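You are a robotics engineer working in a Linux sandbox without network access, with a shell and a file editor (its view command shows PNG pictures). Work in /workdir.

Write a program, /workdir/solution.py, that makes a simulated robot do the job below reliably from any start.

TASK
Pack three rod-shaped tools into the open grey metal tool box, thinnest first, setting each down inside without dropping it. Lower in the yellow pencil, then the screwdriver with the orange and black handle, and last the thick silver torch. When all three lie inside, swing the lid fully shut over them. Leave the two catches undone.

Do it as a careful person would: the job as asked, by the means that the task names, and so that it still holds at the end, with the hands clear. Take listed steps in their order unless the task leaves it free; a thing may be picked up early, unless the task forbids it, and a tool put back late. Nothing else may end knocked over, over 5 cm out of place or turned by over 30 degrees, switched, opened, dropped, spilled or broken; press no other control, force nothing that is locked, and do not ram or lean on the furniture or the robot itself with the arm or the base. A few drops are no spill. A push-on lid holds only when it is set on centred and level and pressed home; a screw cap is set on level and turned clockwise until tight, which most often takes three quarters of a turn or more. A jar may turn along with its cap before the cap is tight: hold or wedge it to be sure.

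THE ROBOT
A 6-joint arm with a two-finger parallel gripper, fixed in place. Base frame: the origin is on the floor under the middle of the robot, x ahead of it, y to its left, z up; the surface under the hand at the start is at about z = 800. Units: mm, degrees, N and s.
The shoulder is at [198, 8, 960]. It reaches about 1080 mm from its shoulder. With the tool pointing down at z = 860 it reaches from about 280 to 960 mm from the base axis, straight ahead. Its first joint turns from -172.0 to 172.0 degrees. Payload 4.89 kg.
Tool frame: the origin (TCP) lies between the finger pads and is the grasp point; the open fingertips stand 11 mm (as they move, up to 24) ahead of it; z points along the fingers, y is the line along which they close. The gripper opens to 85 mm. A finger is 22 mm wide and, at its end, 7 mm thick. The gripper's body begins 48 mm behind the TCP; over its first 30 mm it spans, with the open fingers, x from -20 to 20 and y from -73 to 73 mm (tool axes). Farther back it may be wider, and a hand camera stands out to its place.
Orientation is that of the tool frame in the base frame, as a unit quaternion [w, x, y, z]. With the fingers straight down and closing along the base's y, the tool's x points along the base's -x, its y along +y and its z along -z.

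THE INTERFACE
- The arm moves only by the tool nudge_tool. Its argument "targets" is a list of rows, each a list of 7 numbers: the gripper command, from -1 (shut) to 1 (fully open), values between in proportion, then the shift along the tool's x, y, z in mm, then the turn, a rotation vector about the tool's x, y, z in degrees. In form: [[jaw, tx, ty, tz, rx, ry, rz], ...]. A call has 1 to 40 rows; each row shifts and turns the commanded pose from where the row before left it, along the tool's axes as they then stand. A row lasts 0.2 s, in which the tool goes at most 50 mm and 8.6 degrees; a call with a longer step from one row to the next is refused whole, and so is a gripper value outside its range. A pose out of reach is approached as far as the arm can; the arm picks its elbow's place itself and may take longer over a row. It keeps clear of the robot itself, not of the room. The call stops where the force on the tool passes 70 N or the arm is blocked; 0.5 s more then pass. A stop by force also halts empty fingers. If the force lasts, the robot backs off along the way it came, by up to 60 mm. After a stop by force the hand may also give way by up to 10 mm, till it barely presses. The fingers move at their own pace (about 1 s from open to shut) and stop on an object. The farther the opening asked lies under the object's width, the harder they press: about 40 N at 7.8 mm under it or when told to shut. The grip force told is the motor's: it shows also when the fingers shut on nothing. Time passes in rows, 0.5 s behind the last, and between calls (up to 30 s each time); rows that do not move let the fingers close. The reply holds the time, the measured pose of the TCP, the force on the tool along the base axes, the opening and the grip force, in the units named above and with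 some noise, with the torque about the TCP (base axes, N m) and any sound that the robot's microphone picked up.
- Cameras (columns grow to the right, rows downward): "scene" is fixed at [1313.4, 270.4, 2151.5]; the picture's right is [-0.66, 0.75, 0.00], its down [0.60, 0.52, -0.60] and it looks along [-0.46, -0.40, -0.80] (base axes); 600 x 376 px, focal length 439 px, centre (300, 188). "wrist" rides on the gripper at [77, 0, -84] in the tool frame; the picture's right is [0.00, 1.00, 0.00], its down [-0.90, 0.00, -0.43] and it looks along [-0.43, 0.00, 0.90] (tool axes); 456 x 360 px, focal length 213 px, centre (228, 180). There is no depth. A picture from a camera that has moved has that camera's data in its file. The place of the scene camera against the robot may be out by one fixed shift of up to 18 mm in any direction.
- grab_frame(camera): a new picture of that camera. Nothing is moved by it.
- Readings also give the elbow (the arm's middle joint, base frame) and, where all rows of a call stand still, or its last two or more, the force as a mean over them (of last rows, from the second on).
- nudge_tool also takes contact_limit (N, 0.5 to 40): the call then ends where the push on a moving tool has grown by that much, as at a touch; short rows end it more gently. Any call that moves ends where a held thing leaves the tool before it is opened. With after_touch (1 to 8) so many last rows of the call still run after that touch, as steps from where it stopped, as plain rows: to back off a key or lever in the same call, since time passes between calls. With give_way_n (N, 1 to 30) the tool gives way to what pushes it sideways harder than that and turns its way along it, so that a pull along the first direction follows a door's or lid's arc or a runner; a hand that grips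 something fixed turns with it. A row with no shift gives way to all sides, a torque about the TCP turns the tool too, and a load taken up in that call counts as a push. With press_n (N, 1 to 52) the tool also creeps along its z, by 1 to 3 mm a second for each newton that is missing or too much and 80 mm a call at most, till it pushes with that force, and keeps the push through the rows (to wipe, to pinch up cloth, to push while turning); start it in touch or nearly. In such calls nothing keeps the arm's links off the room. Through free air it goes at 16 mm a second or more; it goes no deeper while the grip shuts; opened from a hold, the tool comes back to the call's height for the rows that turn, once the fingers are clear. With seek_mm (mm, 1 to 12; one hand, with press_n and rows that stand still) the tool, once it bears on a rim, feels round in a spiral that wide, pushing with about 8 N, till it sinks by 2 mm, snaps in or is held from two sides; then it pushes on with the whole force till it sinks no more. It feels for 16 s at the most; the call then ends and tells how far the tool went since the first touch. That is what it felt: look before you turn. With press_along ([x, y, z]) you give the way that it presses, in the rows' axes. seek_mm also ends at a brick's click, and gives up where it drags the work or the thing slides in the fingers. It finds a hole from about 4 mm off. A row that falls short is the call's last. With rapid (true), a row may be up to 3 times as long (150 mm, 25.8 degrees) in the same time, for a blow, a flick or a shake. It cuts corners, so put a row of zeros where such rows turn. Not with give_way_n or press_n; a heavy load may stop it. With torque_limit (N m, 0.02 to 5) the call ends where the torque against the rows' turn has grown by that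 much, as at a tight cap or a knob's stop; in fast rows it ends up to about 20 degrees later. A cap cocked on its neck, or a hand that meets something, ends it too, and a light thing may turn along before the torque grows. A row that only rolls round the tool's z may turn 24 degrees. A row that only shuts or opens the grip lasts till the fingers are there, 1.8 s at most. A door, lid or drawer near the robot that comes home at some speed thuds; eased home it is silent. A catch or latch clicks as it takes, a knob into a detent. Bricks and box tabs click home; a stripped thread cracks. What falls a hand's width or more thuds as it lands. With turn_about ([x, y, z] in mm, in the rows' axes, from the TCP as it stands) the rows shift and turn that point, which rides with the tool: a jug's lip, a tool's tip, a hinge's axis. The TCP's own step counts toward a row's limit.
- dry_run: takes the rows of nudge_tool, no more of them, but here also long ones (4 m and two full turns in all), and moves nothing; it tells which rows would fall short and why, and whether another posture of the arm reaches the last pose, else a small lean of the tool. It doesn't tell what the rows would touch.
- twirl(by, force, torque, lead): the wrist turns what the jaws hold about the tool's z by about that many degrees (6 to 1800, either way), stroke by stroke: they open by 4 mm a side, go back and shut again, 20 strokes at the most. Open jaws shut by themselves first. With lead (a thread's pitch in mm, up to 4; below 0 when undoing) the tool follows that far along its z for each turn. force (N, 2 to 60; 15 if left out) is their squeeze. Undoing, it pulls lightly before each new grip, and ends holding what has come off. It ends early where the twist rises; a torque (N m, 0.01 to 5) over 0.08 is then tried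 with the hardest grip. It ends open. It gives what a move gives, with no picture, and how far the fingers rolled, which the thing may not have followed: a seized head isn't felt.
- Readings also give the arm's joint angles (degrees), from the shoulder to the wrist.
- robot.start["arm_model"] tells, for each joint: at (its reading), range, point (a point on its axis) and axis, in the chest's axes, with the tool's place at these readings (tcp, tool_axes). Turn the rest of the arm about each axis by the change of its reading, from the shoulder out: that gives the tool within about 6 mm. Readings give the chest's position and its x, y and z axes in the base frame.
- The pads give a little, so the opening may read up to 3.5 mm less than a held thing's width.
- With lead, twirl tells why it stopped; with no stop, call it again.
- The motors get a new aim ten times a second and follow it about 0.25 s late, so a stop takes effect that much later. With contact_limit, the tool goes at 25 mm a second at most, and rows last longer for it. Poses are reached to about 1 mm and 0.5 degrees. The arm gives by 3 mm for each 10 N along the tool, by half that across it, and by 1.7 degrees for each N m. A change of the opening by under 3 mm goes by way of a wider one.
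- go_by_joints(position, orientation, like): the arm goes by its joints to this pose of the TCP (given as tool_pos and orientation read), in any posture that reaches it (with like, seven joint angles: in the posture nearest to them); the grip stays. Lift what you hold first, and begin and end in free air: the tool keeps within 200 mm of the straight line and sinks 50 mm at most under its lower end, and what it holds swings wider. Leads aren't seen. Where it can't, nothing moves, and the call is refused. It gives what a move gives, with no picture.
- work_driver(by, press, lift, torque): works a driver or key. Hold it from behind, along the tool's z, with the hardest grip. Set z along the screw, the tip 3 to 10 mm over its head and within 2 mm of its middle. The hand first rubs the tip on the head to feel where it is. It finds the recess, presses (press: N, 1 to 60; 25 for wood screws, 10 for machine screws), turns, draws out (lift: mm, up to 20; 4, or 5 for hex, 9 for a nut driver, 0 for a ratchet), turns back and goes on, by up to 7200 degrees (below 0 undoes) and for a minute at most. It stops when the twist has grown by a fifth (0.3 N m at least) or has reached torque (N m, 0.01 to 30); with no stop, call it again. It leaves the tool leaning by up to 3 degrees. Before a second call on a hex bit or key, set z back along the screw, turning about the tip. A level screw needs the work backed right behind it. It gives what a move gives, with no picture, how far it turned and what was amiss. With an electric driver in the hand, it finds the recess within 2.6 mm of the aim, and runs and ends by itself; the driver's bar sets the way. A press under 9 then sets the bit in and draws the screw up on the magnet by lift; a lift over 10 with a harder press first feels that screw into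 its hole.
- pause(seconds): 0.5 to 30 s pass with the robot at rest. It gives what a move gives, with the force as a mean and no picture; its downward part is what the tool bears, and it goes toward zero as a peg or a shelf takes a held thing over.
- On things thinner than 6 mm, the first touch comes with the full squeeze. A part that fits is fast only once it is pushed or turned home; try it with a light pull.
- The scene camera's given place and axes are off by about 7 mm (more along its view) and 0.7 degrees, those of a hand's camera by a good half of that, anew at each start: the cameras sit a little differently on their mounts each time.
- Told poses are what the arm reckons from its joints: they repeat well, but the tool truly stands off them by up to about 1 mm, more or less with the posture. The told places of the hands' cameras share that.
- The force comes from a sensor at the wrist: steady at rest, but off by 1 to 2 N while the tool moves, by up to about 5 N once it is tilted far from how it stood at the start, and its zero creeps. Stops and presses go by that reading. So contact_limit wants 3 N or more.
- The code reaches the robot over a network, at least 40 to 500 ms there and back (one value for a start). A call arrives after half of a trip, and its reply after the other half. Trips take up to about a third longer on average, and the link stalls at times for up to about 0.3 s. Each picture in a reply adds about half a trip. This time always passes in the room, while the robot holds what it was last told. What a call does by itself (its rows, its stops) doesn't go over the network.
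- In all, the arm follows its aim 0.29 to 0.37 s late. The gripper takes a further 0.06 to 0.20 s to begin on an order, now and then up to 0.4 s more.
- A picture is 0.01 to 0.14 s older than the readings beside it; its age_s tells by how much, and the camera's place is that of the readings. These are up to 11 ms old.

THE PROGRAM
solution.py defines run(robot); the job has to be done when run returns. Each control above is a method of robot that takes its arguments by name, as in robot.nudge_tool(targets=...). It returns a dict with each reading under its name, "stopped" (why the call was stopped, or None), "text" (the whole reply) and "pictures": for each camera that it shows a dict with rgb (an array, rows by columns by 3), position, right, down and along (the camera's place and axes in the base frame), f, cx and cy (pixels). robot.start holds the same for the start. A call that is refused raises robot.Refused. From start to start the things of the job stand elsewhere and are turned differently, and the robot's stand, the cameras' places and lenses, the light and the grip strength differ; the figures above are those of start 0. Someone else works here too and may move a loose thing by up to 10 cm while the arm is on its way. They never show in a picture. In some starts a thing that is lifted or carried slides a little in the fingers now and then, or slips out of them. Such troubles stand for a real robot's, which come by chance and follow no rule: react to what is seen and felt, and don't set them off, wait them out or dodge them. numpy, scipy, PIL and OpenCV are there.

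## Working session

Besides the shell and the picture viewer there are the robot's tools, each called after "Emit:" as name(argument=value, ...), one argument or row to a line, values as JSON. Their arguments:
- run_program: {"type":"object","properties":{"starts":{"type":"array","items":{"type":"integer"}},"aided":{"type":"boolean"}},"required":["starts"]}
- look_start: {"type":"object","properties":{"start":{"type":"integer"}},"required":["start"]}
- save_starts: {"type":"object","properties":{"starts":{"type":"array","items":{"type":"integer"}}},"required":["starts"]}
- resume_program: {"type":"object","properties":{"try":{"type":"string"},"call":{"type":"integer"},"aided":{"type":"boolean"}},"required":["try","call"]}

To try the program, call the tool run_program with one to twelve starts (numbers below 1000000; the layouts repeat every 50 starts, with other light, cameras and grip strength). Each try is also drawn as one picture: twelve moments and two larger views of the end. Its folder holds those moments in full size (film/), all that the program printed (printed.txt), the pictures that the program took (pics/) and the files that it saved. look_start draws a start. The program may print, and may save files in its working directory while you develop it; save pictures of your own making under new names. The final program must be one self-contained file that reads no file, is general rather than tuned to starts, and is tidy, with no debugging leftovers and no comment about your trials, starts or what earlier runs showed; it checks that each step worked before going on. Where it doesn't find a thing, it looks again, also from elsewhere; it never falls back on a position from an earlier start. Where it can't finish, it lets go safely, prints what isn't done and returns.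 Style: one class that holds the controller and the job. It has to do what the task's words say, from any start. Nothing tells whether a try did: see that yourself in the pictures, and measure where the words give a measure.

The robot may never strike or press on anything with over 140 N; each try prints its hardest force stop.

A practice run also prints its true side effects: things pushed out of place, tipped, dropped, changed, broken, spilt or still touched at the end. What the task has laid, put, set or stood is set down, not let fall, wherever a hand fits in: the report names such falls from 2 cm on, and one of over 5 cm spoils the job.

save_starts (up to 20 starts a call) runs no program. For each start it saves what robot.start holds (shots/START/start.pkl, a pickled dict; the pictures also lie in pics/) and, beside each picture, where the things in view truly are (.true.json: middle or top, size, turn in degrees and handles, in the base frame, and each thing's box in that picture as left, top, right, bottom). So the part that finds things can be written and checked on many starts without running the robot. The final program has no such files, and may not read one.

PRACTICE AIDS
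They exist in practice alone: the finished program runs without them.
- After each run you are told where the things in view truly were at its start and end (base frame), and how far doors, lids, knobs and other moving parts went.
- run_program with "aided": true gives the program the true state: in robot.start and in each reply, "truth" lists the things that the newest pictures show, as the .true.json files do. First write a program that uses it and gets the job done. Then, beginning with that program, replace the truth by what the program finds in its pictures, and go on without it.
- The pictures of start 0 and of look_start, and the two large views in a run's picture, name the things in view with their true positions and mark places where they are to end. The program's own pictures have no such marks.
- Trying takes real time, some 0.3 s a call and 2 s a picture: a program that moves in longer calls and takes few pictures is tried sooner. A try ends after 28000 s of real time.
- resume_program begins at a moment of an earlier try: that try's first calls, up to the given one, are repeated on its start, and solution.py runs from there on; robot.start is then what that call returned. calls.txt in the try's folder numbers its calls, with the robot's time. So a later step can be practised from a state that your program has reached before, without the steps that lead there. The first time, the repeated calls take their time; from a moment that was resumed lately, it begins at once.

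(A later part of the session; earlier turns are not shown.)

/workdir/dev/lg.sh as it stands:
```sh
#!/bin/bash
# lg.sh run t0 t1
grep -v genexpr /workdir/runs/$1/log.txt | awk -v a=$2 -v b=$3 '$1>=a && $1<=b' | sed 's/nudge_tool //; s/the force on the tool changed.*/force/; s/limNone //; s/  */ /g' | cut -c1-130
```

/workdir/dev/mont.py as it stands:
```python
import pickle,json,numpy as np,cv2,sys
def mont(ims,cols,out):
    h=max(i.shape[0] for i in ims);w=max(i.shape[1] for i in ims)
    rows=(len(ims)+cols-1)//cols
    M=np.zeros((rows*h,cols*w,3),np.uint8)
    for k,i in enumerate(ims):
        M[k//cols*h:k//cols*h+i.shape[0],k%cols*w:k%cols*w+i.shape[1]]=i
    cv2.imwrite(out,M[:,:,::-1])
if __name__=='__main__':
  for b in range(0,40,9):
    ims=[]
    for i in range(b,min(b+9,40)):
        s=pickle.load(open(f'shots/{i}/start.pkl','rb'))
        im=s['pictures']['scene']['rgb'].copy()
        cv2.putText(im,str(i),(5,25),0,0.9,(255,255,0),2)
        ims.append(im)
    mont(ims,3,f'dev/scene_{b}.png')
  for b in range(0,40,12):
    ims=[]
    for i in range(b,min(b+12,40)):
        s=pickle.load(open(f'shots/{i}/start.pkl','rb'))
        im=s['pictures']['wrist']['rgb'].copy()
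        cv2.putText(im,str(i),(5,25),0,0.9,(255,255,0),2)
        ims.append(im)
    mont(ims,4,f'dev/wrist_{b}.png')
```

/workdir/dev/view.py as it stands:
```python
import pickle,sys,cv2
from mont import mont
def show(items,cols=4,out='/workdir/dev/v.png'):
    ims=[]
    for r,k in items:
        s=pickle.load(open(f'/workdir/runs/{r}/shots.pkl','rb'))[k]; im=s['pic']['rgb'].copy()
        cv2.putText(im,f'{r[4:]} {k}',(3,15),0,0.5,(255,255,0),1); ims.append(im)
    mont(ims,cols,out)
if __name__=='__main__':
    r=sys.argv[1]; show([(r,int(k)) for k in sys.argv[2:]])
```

Emit:
run_program(
  starts=[112,158,173,103,114,120,138,105],
  aided=true,
)

```text
start 112: the program ran to its end; ended at 217 s after 64 calls; force stops 0; side effects: none; picture: runs/015_start112/film.png
truly, at the start (base frame, mm): pencil middle [288.0, -353.0, 804.0], turned 19.0 degrees; tool box middle [450.0, -651.0, 866.0], turned -90.0 degrees; cross screwdriver middle [519.0, -836.0, 815.0], turned -171.0 degrees; torch middle [369.0, -180.0, 822.0], turned 147.0 degrees; tool box lid middle [450.0, -810.0, 1025.0], turned to 105.0 degrees (shut 0.0, open 105.0)
truly, at the end (base frame, mm): pencil middle [352.0, -629.0, 807.0], turned 30.0 degrees; tool box middle [450.0, -651.0, 866.0], turned -90.0 degrees; cross screwdriver middle [519.0, -836.0, 815.0], turned -171.0 degrees; torch middle [369.0, -180.0, 822.0], turned 147.0 degrees; tool box lid middle [450.0, -810.0, 1025.0], turned to 105.0 degrees (shut 0.0, open 105.0); right tool box catch middle [340.0, -520.0, 891.0], turned to 80.0 degrees (shut 0.0, open 80.0); left tool box catch middle [560.0, -520.0, 891.0], turned to 80.0 degrees (shut 0.0, open 80.0); wood crumb middle [554.0, -444.0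, 802.0], turned 63.0 degrees; wood crumb middle [534.0, -389.0, 802.0], turned -68.0 degrees; wood crumb middle [572.0, -410.0, 802.0], turned -65.0 degrees; wood crumb middle [610.0, -443.0, 802.0], turned -47.0 degrees; wood crumb middle [596.0, -389.0, 802.0], turned -40.0 degrees; wood crumb middle [637.0, -416.0, 802.0], turned 61.0 degrees; wood crumb middle [656.0, -389.0, 802.0], turned -52.0 degrees; wood crumb middle [677.0, -441.0, 802.0], turned 5.0 degrees; wood crumb middle [701.0, -418.0, 802.0], turned 55.0 degrees
truly, parts that move: tool box lid turns from 0 (shut) to 105 (open) degrees: 105 at the start, 105 to 105 on the way, 105 at the end; right tool box catch turns from 0 (shut) to 80 (open) degrees: 80 at the start, 80 to 80 on the way, 80 at the end; left tool box catch turns from 0 (shut) to 80 (open) degrees: 80 at the start, 80 to 80 on the way, 80 at the end; gauge plunger slides from 0 (shut) to 40 (open) mm: -0 at the start, -0 to -0 on the way, -0 at the end
Stopped: the screwdriver was not found. Not done: screwdriver into the box, torch into the box, shut the lid.
real 279s

start 158: the program ran to its end; ended at 481 s after 136 calls; force stops 0; side effects: pencil was let fall 3 cm into its place; picture: runs/015_start158/film.png
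truly, at the start (base frame, mm): pencil middle [588.0, -242.0, 804.0], turned 109.0 degrees; tool box middle [424.0, -595.0, 866.0], turned 138.0 degrees; cross screwdriver middle [103.0, -799.0, 815.0], turned -155.0 degrees; torch middle [732.0, -138.0, 822.0], turned 126.0 degrees; tool box lid middle [305.0, -489.0, 1025.0], turned to 105.0 degrees (shut 0.0, open 105.0)
truly, at the end (base frame, mm): tool box middle [424.0, -597.0, 866.0], turned 138.0 degrees; tool box lid middle [428.0, -600.0, 962.0], turned to -0.0 degrees (shut 0.0, open 105.0); right tool box catch middle [595.0, -602.0, 891.0], turned to 80.0 degrees (shut 0.0, open 80.0); left tool box catch middle [448.0, -766.0, 891.0], turned to 80.0 degrees (shut 0.0, open 80.0)
truly, parts that move: tool box lid turns from 0 (shut) to 105 (open) degrees: 105 at the start, -0 to 105 on the way, -0 at the end; left tool box catch turns from 0 (shut) to 80 (open) degrees: 80 at the start, 80 to 80 on the way, 80 at the end; right tool box catch turns from 0 (shut) to 80 (open) degrees: 80 at the start, 80 to 80 on the way, 80 at the end; meter on key slides from 0 (shut) to 2 (open) mm: -0 at the start, -0 to -0 on the way, -0 at the end; gauge plunger slides from 0 (shut) to 40 (open) mm: -0 at the start, -0 to -0 on the way, -0 at the end
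156 LAY FAILED pencil
347 PICK FAILED torch
383 inhand torch err [-10.  19. -30.] yaw -24
The three tools lie in the box and its lid is shut.
real 455s

start 173: the program ran to its end; ended at 98 s after 27 calls; force stops 0; side effects: none; picture: runs/015_start173/film.png
truly, at the start (base frame, mm): pencil middle [650.0, -175.0, 804.0], turned 177.0 degrees; tool box middle [664.0, -382.0, 866.0], turned 77.0 degrees; cross screwdriver middle [564.0, -849.0, 815.0], turned 125.0 degrees; torch middle [696.0, -7.0, 822.0], turned 67.0 degrees; tool box lid middle [700.0, -226.0, 1025.0], turned to 105.0 degrees (shut 0.0, open 105.0)
truly, at the end (base frame, mm): pencil middle [714.0, -225.0, 804.0], turned 178.0 degrees; tool box middle [664.0, -382.0, 866.0], turned 77.0 degrees; cross screwdriver middle [564.0, -849.0, 815.0], turned 125.0 degrees; torch middle [696.0, -7.0, 822.0], turned 67.0 degrees; tool box lid middle [700.0, -226.0, 1025.0], turned to 105.0 degrees (shut 0.0, open 105.0); wood crumb middle [834.0, -89.0, 802.0], turned -68.0 degrees; blue-marked slat middle [915.0, 118.0, 807.0], turned -67.0 degrees; left tool box catch middle [527.0, -484.0, 891.0], turned to 80.0 degrees (shut 0.0, open 80.0)
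truly, parts that move: tool box lid turns from 0 (shut) to 105 (open) degrees: 105 at the start, 105 to 105 on the way, 105 at the end; left tool box catch turns from 0 (shut) to 80 (open) degrees: 80 at the start, 80 to 80 on the way, 80 at the end; right tool box catch turns from 0 (shut) to 80 (open) degrees: 80 at the start, 80 to 80 on the way, 80 at the end
58 DRAG pencil [62.  7. 41.  1.] [-35.  70.]
85 PICK FAILED pencil
Stopped: the pencil is out of reach. Not done: pencil into the box, screwdriver into the box, torch into the box, shut the lid.
real 167s

start 103: the program ran to its end; ended at 333 s after 107 calls; force stops 0; side effects: none; picture: runs/015_start103/film.png
truly, at the start (base frame, mm): pencil middle [216.0, 709.0, 804.0], turned -167.0 degrees; tool box middle [572.0, 486.0, 866.0], turned -146.0 degrees; cross screwdriver middle [800.0, 212.0, 815.0], turned 30.0 degrees; torch middle [220.0, 964.0, 822.0], turned -10.0 degrees; tool box lid middle [439.0, 398.0, 1025.0], turned to 105.0 degrees (shut 0.0, open 105.0)
truly, at the end (base frame, mm): tool box middle [573.0, 487.0, 866.0], turned -146.0 degrees; tool box lid middle [577.0, 489.0, 962.0], turned to -0.0 degrees (shut 0.0, open 105.0); left tool box catch middle [742.0, 468.0, 891.0], turned to 80.0 degrees (shut 0.0, open 80.0); right tool box catch middle [620.0, 651.0, 891.0], turned to 80.0 degrees (shut 0.0, open 80.0)
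truly, parts that move: tool box lid turns from 0 (shut) to 105 (open) degrees: 105 at the start, -0 to 105 on the way, -0 at the end; left tool box catch turns from 0 (shut) to 80 (open) degrees: 80 at the start, 80 to 80 on the way, 80 at the end; right tool box catch turns from 0 (shut) to 80 (open) degrees: 80 at the start, 80 to 80 on the way, 80 at the end; meter on key slides from 0 (shut) to 2 (open) mm: -0 at the start, -0 to -0 on the way, -0 at the end
The three tools lie in the box and its lid is shut.
real 382s

start 114: the program ran to its end; ended at 372 s after 101 calls; force stops 0; side effects: screwdriver was dropped, not set down; picture: runs/015_start114/film.png
truly, at the start (base frame, mm): pencil middle [267.0, -335.0, 804.0], turned 58.0 degrees; tool box middle [450.0, -651.0, 866.0], turned -90.0 degrees; cross screwdriver middle [465.0, -843.0, 815.0], turned 26.0 degrees; torch middle [353.0, -155.0, 822.0], turned 126.0 degrees; tool box lid middle [450.0, -810.0, 1025.0], turned to 105.0 degrees (shut 0.0, open 105.0)
truly, at the end (base frame, mm): pencil middle [545.0, -664.0, 807.0], turned -142.0 degrees; tool box middle [450.0, -651.0, 866.0], turned -90.0 degrees; cross screwdriver middle [292.0, -791.0, 808.0], turned -28.0 degrees; torch middle [353.0, -155.0, 822.0], turned 126.0 degrees; tool box lid middle [450.0, -810.0, 1025.0], turned to 105.0 degrees (shut 0.0, open 105.0); right tool box catch middle [340.0, -520.0, 891.0], turned to 80.0 degrees (shut 0.0, open 80.0); meter on key middle [528.0, -1020.0, 825.0], slid to -0.0 (shut 0.0, open 2.0); moisture meter middle [560.0, -1020.0, 813.0], turned -90.0 degrees; rubber stamp middle [530.0, -1110.0, 839.0], turned -82.0 degrees
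truly, parts that move: tool box lid turns from 0 (shut) to 105 (open) degrees: 105 at the start, 105 to 105 on the way, 105 at the end; right tool box catch turns from 0 (shut) to 80 (open) degrees: 80 at the start, 80 to 80 on the way, 80 at the end; left tool box catch turns from 0 (shut) to 80 (open) degrees: 80 at the start, 80 to 80 on the way, 80 at the end; gauge plunger slides from 0 (shut) to 40 (open) mm: -0 at the start, -0 to -0 on the way, -0 at the end; meter on key slides from 0 (shut) to 2 (open) mm: -0 at the start, -0 to -0 on the way, -0 at the end
139 DRAG screwdriver [-88. -31. -36.   1.] [-140.    0.]
163 PICK FAILED screwdriver
172 DRAG screwdriver [-87. -30. -37.   1.] [-140.    0.]
197 PICK FAILED screwdriver
206 DRAG screwdriver [-88. -20. -46.   1.] [-175.   35.]
224 PICK FAILED screwdriver
251   #72 nudge_tool rows4 limNone -> [ 360.6 -887.3  845.2] F[-1.8 -1.5  0.7] gap0.0 stopped in row 4: the held thing left the tool; the commande 
253 LAY FAILED screwdriver
344   #93 nudge_tool rows25 limNone -> [ 297.5 -834.9 1208.6] F[ 0.2 -0.6  1.5] gap0.0 stopped in row 16: the held thing left the tool; the command ['heard: thud']
344 LAY FAILED screwdriver
Stopped: the screwdriver is out of reach. Not done: screwdriver into the box, torch into the box, shut the lid.
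real 440s

start 120: the program ran to its end; ended at 412 s after 115 calls; force stops 0; side effects: none; picture: runs/015_start120/film.png
truly, at the start (base frame, mm): pencil middle [475.0, 545.0, 804.0], turned 28.0 degrees; tool box middle [606.0, 228.0, 866.0], turned -137.0 degrees; cross screwdriver middle [945.0, -16.0, 815.0], turned 173.0 degrees; torch middle [191.0, 723.0, 822.0], turned -31.0 degrees; tool box lid middle [489.0, 120.0, 1025.0], turned to 105.0 degrees (shut 0.0, open 105.0)
truly, at the end (base frame, mm): tool box middle [606.0, 228.0, 866.0], turned -137.0 degrees; tool box lid middle [609.0, 232.0, 962.0], turned to -0.0 degrees (shut 0.0, open 105.0); right tool box catch middle [626.0, 398.0, 891.0], turned to 80.0 degrees (shut 0.0, open 80.0); left tool box catch middle [776.0, 237.0, 891.0], turned to 80.0 degrees (shut 0.0, open 80.0)
truly, parts that move: tool box lid turns from 0 (shut) to 105 (open) degrees: 105 at the start, -0 to 105 on the way, -0 at the end; right tool box catch turns from 0 (shut) to 80 (open) degrees: 80 at the start, 80 to 80 on the way, 80 at the end; left tool box catch turns from 0 (shut) to 80 (open) degrees: 80 at the start, 80 to 80 on the way, 80 at the end; gauge plunger slides from 0 (shut) to 40 (open) mm: -0 at the start, -0 to -0 on the way, -0 at the end; meter on key slides from 0 (shut) to 2 (open) mm: -0 at the start, -0 to -0 on the way, -0 at the end
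206 PICK FAILED screwdriver
390   #108 nudge_tool rows13 lim25 -> [672.7 287.9 959. ] F[-2.1  1.3  2.1] gap75.2  ['heard: thud']
The three tools lie in the box and its lid is shut.
real 423s

start 138: the program ran to its end; ended at 308 s after 94 calls; force stops 0; side effects: none; picture: runs/015_start138/film.png
truly, at the start (base frame, mm): pencil middle [487.0, 264.0, 804.0], turned 157.0 degrees; tool box middle [651.0, -208.0, 866.0], turned 166.0 degrees; cross screwdriver middle [367.0, -584.0, 815.0], turned 64.0 degrees; torch middle [372.0, 437.0, 822.0], turned -90.0 degrees; tool box lid middle [497.0, -169.0, 1025.0], turned to 105.0 degrees (shut 0.0, open 105.0)
truly, at the end (base frame, mm): tool box middle [651.0, -208.0, 866.0], turned 166.0 degrees; tool box lid middle [656.0, -209.0, 962.0], turned to -0.0 degrees (shut 0.0, open 105.0); left tool box catch middle [751.0, -347.0, 891.0], turned to 80.0 degrees (shut 0.0, open 80.0); right tool box catch middle [805.0, -133.0, 891.0], turned to 80.0 degrees (shut 0.0, open 80.0); gauge plunger middle [940.0, -80.0, 962.0], slid to -0.0 (shut 0.0, open 40.0)
truly, parts that move: tool box lid turns from 0 (shut) to 105 (open) degrees: 105 at the start, -0 to 105 on the way, -0 at the end; right tool box catch turns from 0 (shut) to 80 (open) degrees: 80 at the start, 80 to 80 on the way, 80 at the end; gauge plunger slides from 0 (shut) to 40 (open) mm: -0 at the start, -0 to -0 on the way, -0 at the end; left tool box catch turns from 0 (shut) to 80 (open) degrees: 80 at the start, 80 to 80 on the way, 80 at the end; meter on key slides from 0 (shut) to 2 (open) mm: -0 at the start, -0 to -0 on the way, -0 at the end
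The three tools lie in the box and its lid is shut.
real 347s

start 105: the program ran to its end; ended at 479 s after 159 calls; force stops 0; side effects: none; picture: runs/015_start105/film.png
truly, at the start (base frame, mm): pencil middle [578.0, 437.0, 804.0], turned -124.0 degrees; tool box middle [712.0, 264.0, 866.0], turned 148.0 degrees; cross screwdriver middle [943.0, -47.0, 815.0], turned -50.0 degrees; torch middle [445.0, 504.0, 822.0], turned -27.0 degrees; tool box lid middle [577.0, 349.0, 1025.0], turned to 105.0 degrees (shut 0.0, open 105.0)
truly, at the end (base frame, mm): tool box middle [712.0, 264.0, 866.0], turned 148.0 degrees; tool box lid middle [716.0, 261.0, 962.0], turned to -0.0 degrees (shut 0.0, open 105.0); left tool box catch middle [764.0, 101.0, 891.0], turned to 80.0 degrees (shut 0.0, open 80.0); right tool box catch middle [881.0, 287.0, 891.0], turned to 80.0 degrees (shut 0.0, open 80.0)
truly, parts that move: tool box lid turns from 0 (shut) to 105 (open) degrees: 105 at the start, -0 to 105 on the way, -0 at the end; left tool box catch turns from 0 (shut) to 80 (open) degrees: 80 at the start, 80 to 80 on the way, 80 at the end; right tool box catch turns from 0 (shut) to 80 (open) degrees: 80 at the start, 80 to 80 on the way, 80 at the end; gauge plunger slides from 0 (shut) to 40 (open) mm: -0 at the start, -0 to -0 on the way, -0 at the end
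56 DRAG pencil [62.  8. 32.  1.] [-105.  -70.]
130 PICK FAILED pencil
140 DRAG pencil [ 23.   8. -13.   0.] [-35.  35.]
161   #54 nudge_tool rows8 lim12 -> [501.5 320.1 835.1] F[-0.7  0.3  1.1] gap0.0 stopped in row 3: the held thing left the tool; the commande 
174 DRAG pencil [19.  8. 15.  1.] [-35.  35.]
The three tools lie in the box and its lid is shut.
real 455s
```

```bash
cd /workdir/dev; ./lg.sh 015_start114 128 260 | grep -v 'rows1 '; grep -E 'find screw' ../runs/015_start112/log.txt | cut -c1-90 | tail -22
```

```text
 133.2 #35 rows26 -> [ 449.8 -590.1 1346.8] F[-0.9 0.5 -0.7] gap85.1 
 133.2 check_box [ 449.8 -647.8] lid 105 support 0.72 err [-3.2 -0.2] 0.0 true lid 105.0
 133.2 find pencil shot11 pack m0.69 [ 542. -661.] off 3 err 3 z807
 139.3 #37 rows18 -> [ 198.6 -854.2 991.5] F[-1.3 -1.5 1.1] gap85.1 
 139.3 find screwdriver shot13 locate m0.93 [ 458. -844.] err 7 z815
 139.3 DRAG screwdriver [-88. -31. -36. 1.] [-140. 0.]
 151.0 #40 rows31 -> [ 268.9 -919. 923.5] F[-1.9 -1.1 0.5] gap55.1 
 155.2 #41 rows7 lim10 -> [ 323.7 -895.8 870.1] F[-1.1 -1.3 0.8] gap55.1 
 155.2 find screwdriver shot14 still_there m0.40 [ 447. -849.] off 12 err 19 z815
 159.4 #43 rows5 lim10 -> [ 357.8 -880.9 837.2] F[-1.9 -1. 1.7] gap55.1 
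 159.4 find screwdriver shot15 still_there m0.37 [ 498. -1059.] off 298 err 297 z815
 163.2 #45 rows7 -> [ 268. -919.1 922.5] F[-1.3 -0.8 0. ] gap55.1 
 163.2 PICK FAILED screwdriver
 170.6 #46 rows31 -> [ 197.3 -854.8 991.7] F[-1.1 -1.3 0.8] gap55.1 
 172.3 find screwdriver shot16 locate m0.92 [ 458. -844.] err 7 z815
 172.3 DRAG screwdriver [-87. -30. -37. 1.] [-140. 0.]
 183.8 #50 rows31 -> [ 269.5 -919.2 922.7] F[-1.7 -1. 0.9] gap55.1 
 187.9 #51 rows7 lim10 -> [ 324.4 -894.5 870.7] F[-1.5 -0.9 0.7] gap55.1 
 190.9 #52 rows5 lim10 -> [ 358.3 -879.7 836.2] F[-2.1 -0.6 0.6] gap55.1 
 197.2 #55 rows7 -> [ 269.3 -919.2 923.1] F[-1.1 -0.7 0.6] gap55.5 
 197.2 PICK FAILED screwdriver
 204.3 #56 rows30 -> [ 196.4 -854.6 990.8] F[-1.1 -2. 0.5] gap55.5 
 206.1 find screwdriver shot17 locate m0.91 [ 474. -868.] err 9 z815
 206.1 DRAG screwdriver [-88. -20. -46. 1.] [-175. 35.]
 216.8 #60 rows28 -> [ 273. -918.4 916.4] F[-1.9 -1.2 0.8] gap55.1 
 221.0 #61 rows7 lim10 -> [ 329.1 -895.4 866.1] F[-1.5 -0.7 1.3] gap55.1 
 221.0 find screwdriver shot18 still_there m0.39 [ 411. -880.] off 64 err 71 z815
 224.0 #63 rows4 -> [ 272.4 -918.3 914.9] F[-1.4 -0.4 0.7] gap55.1 
 224.0 PICK FAILED screwdriver
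 229.9 #64 rows24 -> [ 216.8 -870.9 998.9] F[-1.4 -1.7 0.1] gap55.1 
 231.5 find screwdriver shot19 locate m0.83 [ 474. -868.] err 8 z815
 231.5 pick screwdriver [-80. -20. 45. 0.] [-42. 75. 106. 1. 0.]
 240.0 #68 rows8 -> [ 282.5 -918.2 916.4] F[-1.6 -1. 0.4] gap55.1 
 244.2 #69 rows7 lim10 -> [ 339.2 -895.6 866.8] F[-2. -1.1 0.6] gap55.1 
 247.2 #70 rows5 lim10 -> [ 376.1 -880.5 834. ] F[-1.6 -1.3 1.2] gap55.1 
 250.6 #72 rows4 -> [ 360.6 -887.3 845.2] F[-1.8 -1.5 0.7] gap0.0 stopped in row 4: the held thing left the tool; the commande 
 252.8 #73 rows6 -> [ 283.8 -917.4 917.1] F[-1.2 -1.3 0.8] gap0.0 
 252.8 LAY FAILED screwdriver
  32.7 find screwdriver shot0 <genexpr> m0.74 [ 527. -834.] err 9 z815
  32.7 find screwdriver shot1 <genexpr> m0.28 [ 232. -368.] err 562 z815
  32.7 find screwdriver shot2 <genexpr> m0.36 [ 267. -358.] err 564 z815
  32.7 find screwdriver shot3 <genexpr> m0.28 [890. 321.] err 1333 z815
  32.7 find screwdriver shot4 <genexpr> m0.75 [ 527. -834.] err 8 z815
  32.7 find screwdriver shot5 <genexpr> m0.33 [ 264. -359.] err 551 z815
  32.7 find screwdriver shot6 <genexpr> m0.27 [ 999. -639.] err 520 z815
 135.9 find screwdriver shot13 locate m0.27 [ 403. -592.] err 301 z815
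 149.7 find screwdriver shot14 <genexpr> m0.76 [ 528. -834.] err 10 z815
 149.7 find screwdriver shot15 <genexpr> m0.26 [1127. -381.] err 768 z815
 149.7 find screwdriver shot16 <genexpr> m0.24 [357. 376.] err 1259 z815
 149.7 find screwdriver shot17 <genexpr> m0.30 [885. 302.] err 1314 z815
 149.7 find screwdriver shot18 <genexpr> m0.76 [ 527. -834.] err 9 z815
 162.8 find screwdriver shot19 locate m0.27 [ 333. -657.] err 382 z815
 166.6 find screwdriver shot20 locate m0.31 [ 397. -595.] err 302 z815
 178.6 find screwdriver shot21 locate m0.59 [ 492. -838.] err 27 z815
 191.0 find screwdriver shot22 locate m0.26 [ 537. -655.] err 291 z815
 200.2 find screwdriver shot23 locate m0.40 [  557. -1056.] err 314 z815
 204.5 find screwdriver shot24 locate m0.32 [ 665. -345.] err 630 z815
 212.1 find screwdriver shot25 locate m0.28 [ 363. -628.] err 341 z815
 216.7 find screwdriver shot26 locate m0.30 [ 664. -333.] err 642 z815
```

```bash
cd /workdir/dev; python3 - <<'E'
from view import show
show([('015_start112',k) for k in (0,1,5,6)]+[('015_start114',k) for k in (14,15,16,17)])
E
```

```text
(no output)
```

View /workdir/dev/v.png

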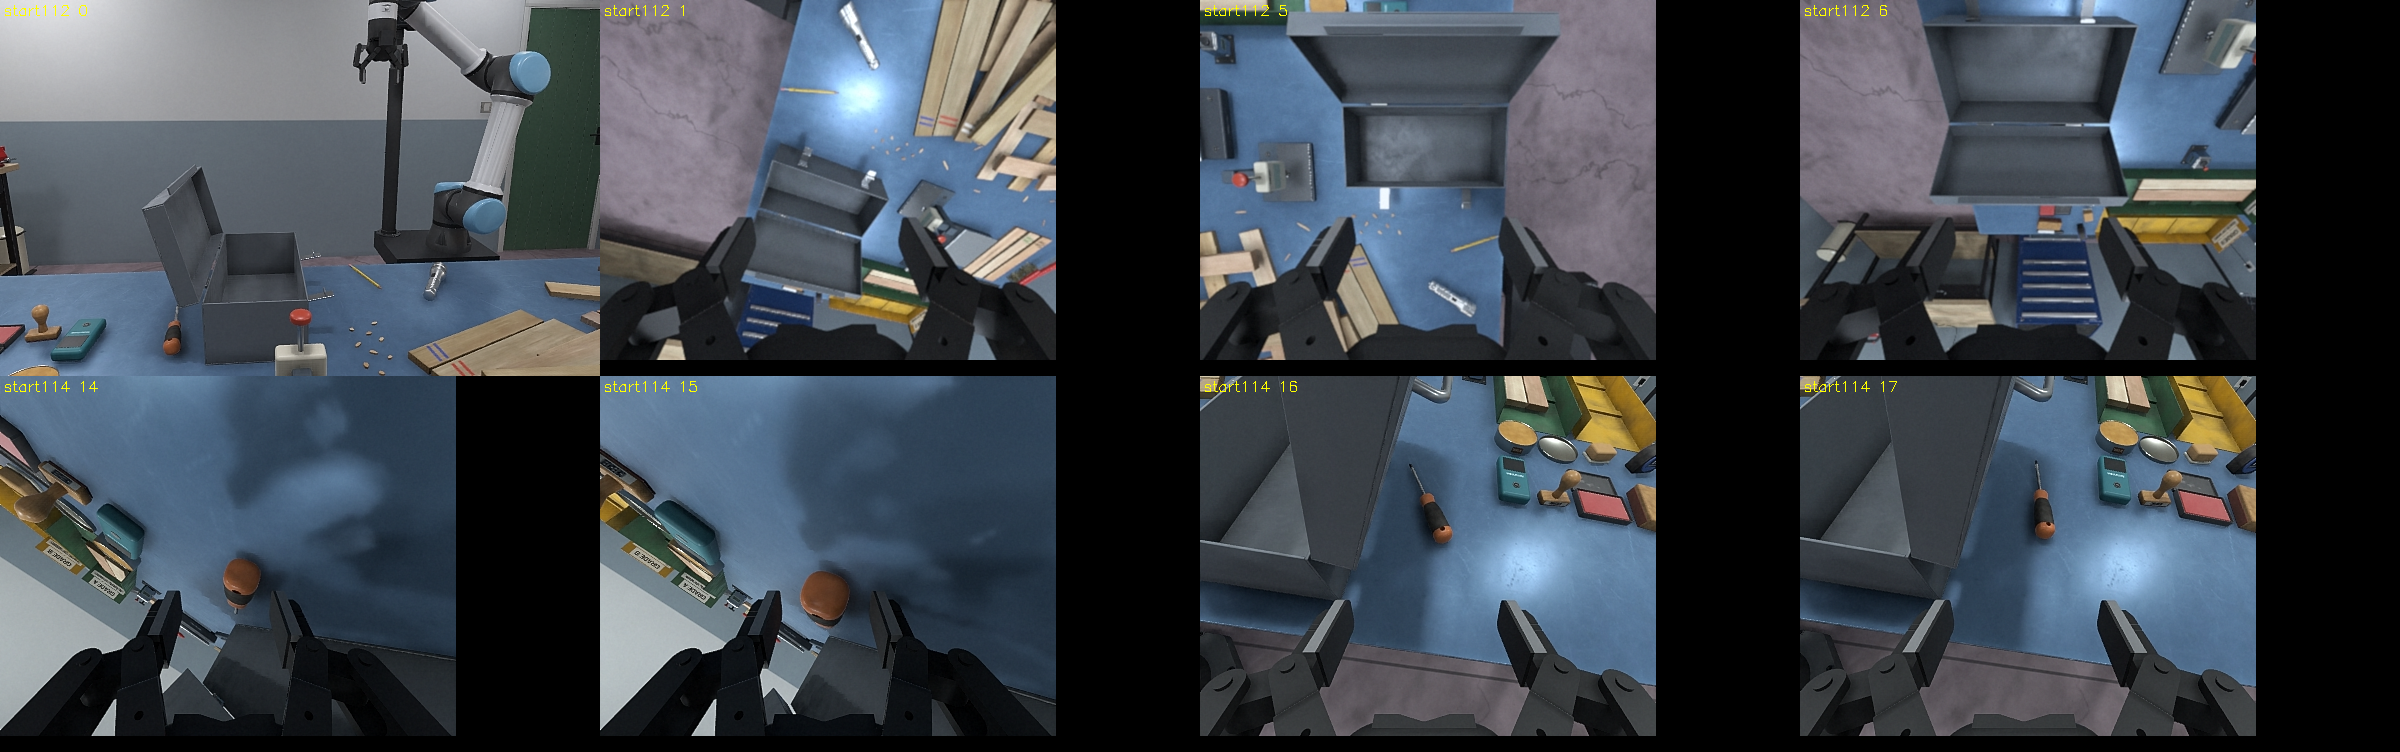

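```bash
cd /workdir/dev; ./lg.sh 015_start105 56 205 | grep -v 'rows1 .*gap[38][0-9]' | cut -c1-100| grep -v 'rows[1-4][0-9] '; echo; ./lg.sh 015_start158 55 160 | cut -c1-100 | grep -E 'pick|place|lim|LAY|inhand|check'; grep -h -E 'still_there' ../runs/015*/log.txt | awk '{printf "%s %s e%s; ", substr($3,1,1), $6, $(NF-1)}'
```

```text
 71.7 #17 rows7 lim10 -> [503.9 350.8 862.3] F[-2.1 -0.1 2. ] gap32.0 
 71.7 find pencil shot8 still_there m0.86 [577. 436.] off 2 err 1 z804
 75.1 #19 rows5 lim10 -> [531.9 375.1 829.3] F[-1.9 0. 1.9] gap32.0 
 75.1 find pencil shot9 still_there m0.86 [578. 437.] off 1 err 1 z804
 77.6 #21 rows5 lim4 -> [531.8 375.2 828. ] F[-1.9 0. 1.8] gap32.0 stopped in row 5: force
 79.9 #23 rows1 -> [531.9 375.2 829.2] F[-1.9 -0.1 1.3] gap6.4 
 86.0 inhand pencil err [ 1. -0. -0.] yaw 1
 87.4 #26 rows2 lim5 -> [427.3 305.5 829.1] F[-2.4 0. 2.6] gap6.4 stopped in row 2: force
 88.3 #27 rows1 -> [427.3 305.3 831.1] F[-2.1 0.4 1.4] gap6.4 
 89.5 #28 rows1 -> [427.4 305.2 831.1] F[-2.2 0.3 1.4] gap22.0 
 92.0 #29 rows9 -> [426.2 305.9 959. ] F[-2.1 0. 1. ] gap22.0 
 102.1 #31 rows3 -> [411.2 378.8 978.3] F[ 0.2 -0.1 0.8] gap22.0 
 103.8 find pencil shot11 locate m0.93 [473. 367.] err 1 z804
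 103.8 pick pencil [-2. -0. 14. 1.] [ 2. 114. 218. -2. 0.]
 119.6 #36 rows3 -> [422.1 311.7 936.3] F[-1. 0.6 1. ] gap32.0 
 123.5 #37 rows7 lim10 -> [452.5 344.5 868.8] F[-0.9 0. 1. ] gap32.0 
 123.5 find pencil shot12 still_there m0.91 [473. 367.] off 0 err 1 z804
 127.0 #39 rows5 lim10 -> [471.1 364. 827.5] F[-1.3 0.1 1. ] gap32.0 
 127.0 find pencil shot13 still_there m0.62 [520. 339.] off 57 err 2 z804
 129.9 #41 rows7 -> [423. 311.9 936.7] F[-0.6 0.9 0.7] gap32.0 
 129.9 PICK FAILED pencil
 140.4 find pencil shot14 locate m0.98 [522. 341.] err 2 z804
 140.4 DRAG pencil [ 23. 8. -13. 0.] [-35. 35.]
 151.7 #47 rows7 lim10 -> [476.5 322.7 870.9] F[-0.8 0.2 1.6] gap32.0 
 151.7 find pencil shot15 still_there m0.55 [522. 339.] off 1 err 1 z804
 155.2 #49 rows5 lim10 -> [502.7 319.2 829.5] F[-0.6 0.2 1.1] gap32.0 
 155.2 find pencil shot16 still_there m0.79 [522. 339.] off 2 err 1 z804
 157.6 #51 rows5 lim4 -> [502.6 319.1 828. ] F[-0.8 0.2 1.1] gap32.0 stopped in row 5: force
 160.2 #53 rows1 -> [502.5 319.1 829.7] F[-1.2 0.5 2.9] gap5.2 
 161.4 #54 rows8 lim12 -> [501.5 320.1 835.1] F[-0.7 0.3 1.1] gap0.0 stopped in row 3: the held thin
 161.4 inhand pencil err [ 2. -1. -6.] yaw -1
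 162.6 #56 rows2 lim5 -> [501.6 320. 833. ] F[-1.2 0.3 2.1] gap0.0 stopped in row 2: force
 163.4 #57 rows1 -> [501.5 319.8 836.9] F[-0.5 0.1 0.8] gap0.0 
 171.7 #59 rows8 -> [446.4 374.3 970.5] F[-0.5 0.5 2.2] gap0.0 
 173.7 find pencil shot18 locate m0.94 [520. 342.] err 1 z804
 173.7 DRAG pencil [19. 8. 15. 1.] [-35. 35.]
 188.7 #64 rows7 lim10 -> [476.1 326.3 870.8] F[-1.3 0.2 1.3] gap32.5 
 191.3 #65 rows5 lim10 -> [502.7 322.7 829.3] F[-1.1 0.1 1.4] gap32.5 
 192.9 #66 rows5 lim4 -> [502.2 323.3 827.9] F[-1. 0.3 0.9] gap32.5 stopped in row 5: force
 195.2 #68 rows1 -> [502.3 323.4 829.2] F[-0.9 -0.1 0.9] gap6.4 
 198.2 #69 rows8 lim12 -> [467.6 358.3 836.3] F[-0.2 0.2 0.7] gap6.4 
 198.2 inhand pencil err [ 2. -0. -0.] yaw -0
 199.6 #71 rows2 lim5 -> [467.8 357.9 828.9] F[-0.8 0.1 2.1] gap6.4 stopped in row 2: force
 200.4 #72 rows1 -> [467.8 358.3 830.9] F[-1. 0.1 1.1] gap6.4 
 201.5 #73 rows1 -> [467.7 358.4 830.9] F[-0.7 0.3 0.8] gap22.0 
 204.0 #74 rows9 -> [433.8 339.2 952.7] F[-0.5 -0.1 0.6] gap22.0 

 111.0 pick pencil [ 5. -6. -5. 0.] [ -1. 182. 178. 32. -2.]
 124.8 #29 rows7 lim10 -> [ 562.2 -225.2 870.8] F[ 0.1 -0.1 0.6] gap31.9 
 129.5 #31 rows5 lim10 -> [ 583.5 -235.8 827.6] F[ 0.2 -0.2 0.8] gap31.9 
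 133.1 #33 rows5 lim4 -> [ 584.4 -235.8 826.4] F[ 0.2 -0.3 1.2] gap31.9 stopped in row 5: force
 140.9 place none
 140.9 inhand pencil err [-0. 0. 0.] yaw 0
 150.2 #39 rows12 lim5 -> [ 583.8 -236.1 827.4] F[ 0.4 -0.7 1.5] gap6.7 stopped in row 12: force
 156.1 LAY FAILED pencil
p m0.67 e2; p m0.70 e2; s m0.86 e2; s m0.62 e1; t m0.33 e6; t m0.25 e6; p m0.86 e1; p m0.86 e1; p m0.91 e1; p m0.62 e2; p m0.55 e1; p m0.79 e1; p m0.89 e1; p m0.90 e1; s m0.80 e3; s m0.74 e3; t m0.43 e2; t m0.22 e11; p m0.73 e2; p m0.70 e2; p m0.83 e3; p m0.85 e4; s m0.40 e19; s m0.37 e297; s m0.39 e71; s m0.85 e7; s m0.84 e6; p m0.70 e2; p m0.55 e3; s m0.55 e4; s m0.35 e170; t m0.57 e5; t m0.45 e5; p m0.78 e0; p m0.52 e2; s m0.72 e3; s m0.75 e3; t m0.69 e4; t m0.44 e14; p m0.66 e3; p m0.85 e1; s m0.33 e5; s m0.38 e8; t m0.37 e9; t m0.30 e34; p m0.91 e3; p m0.73 e161; 
```

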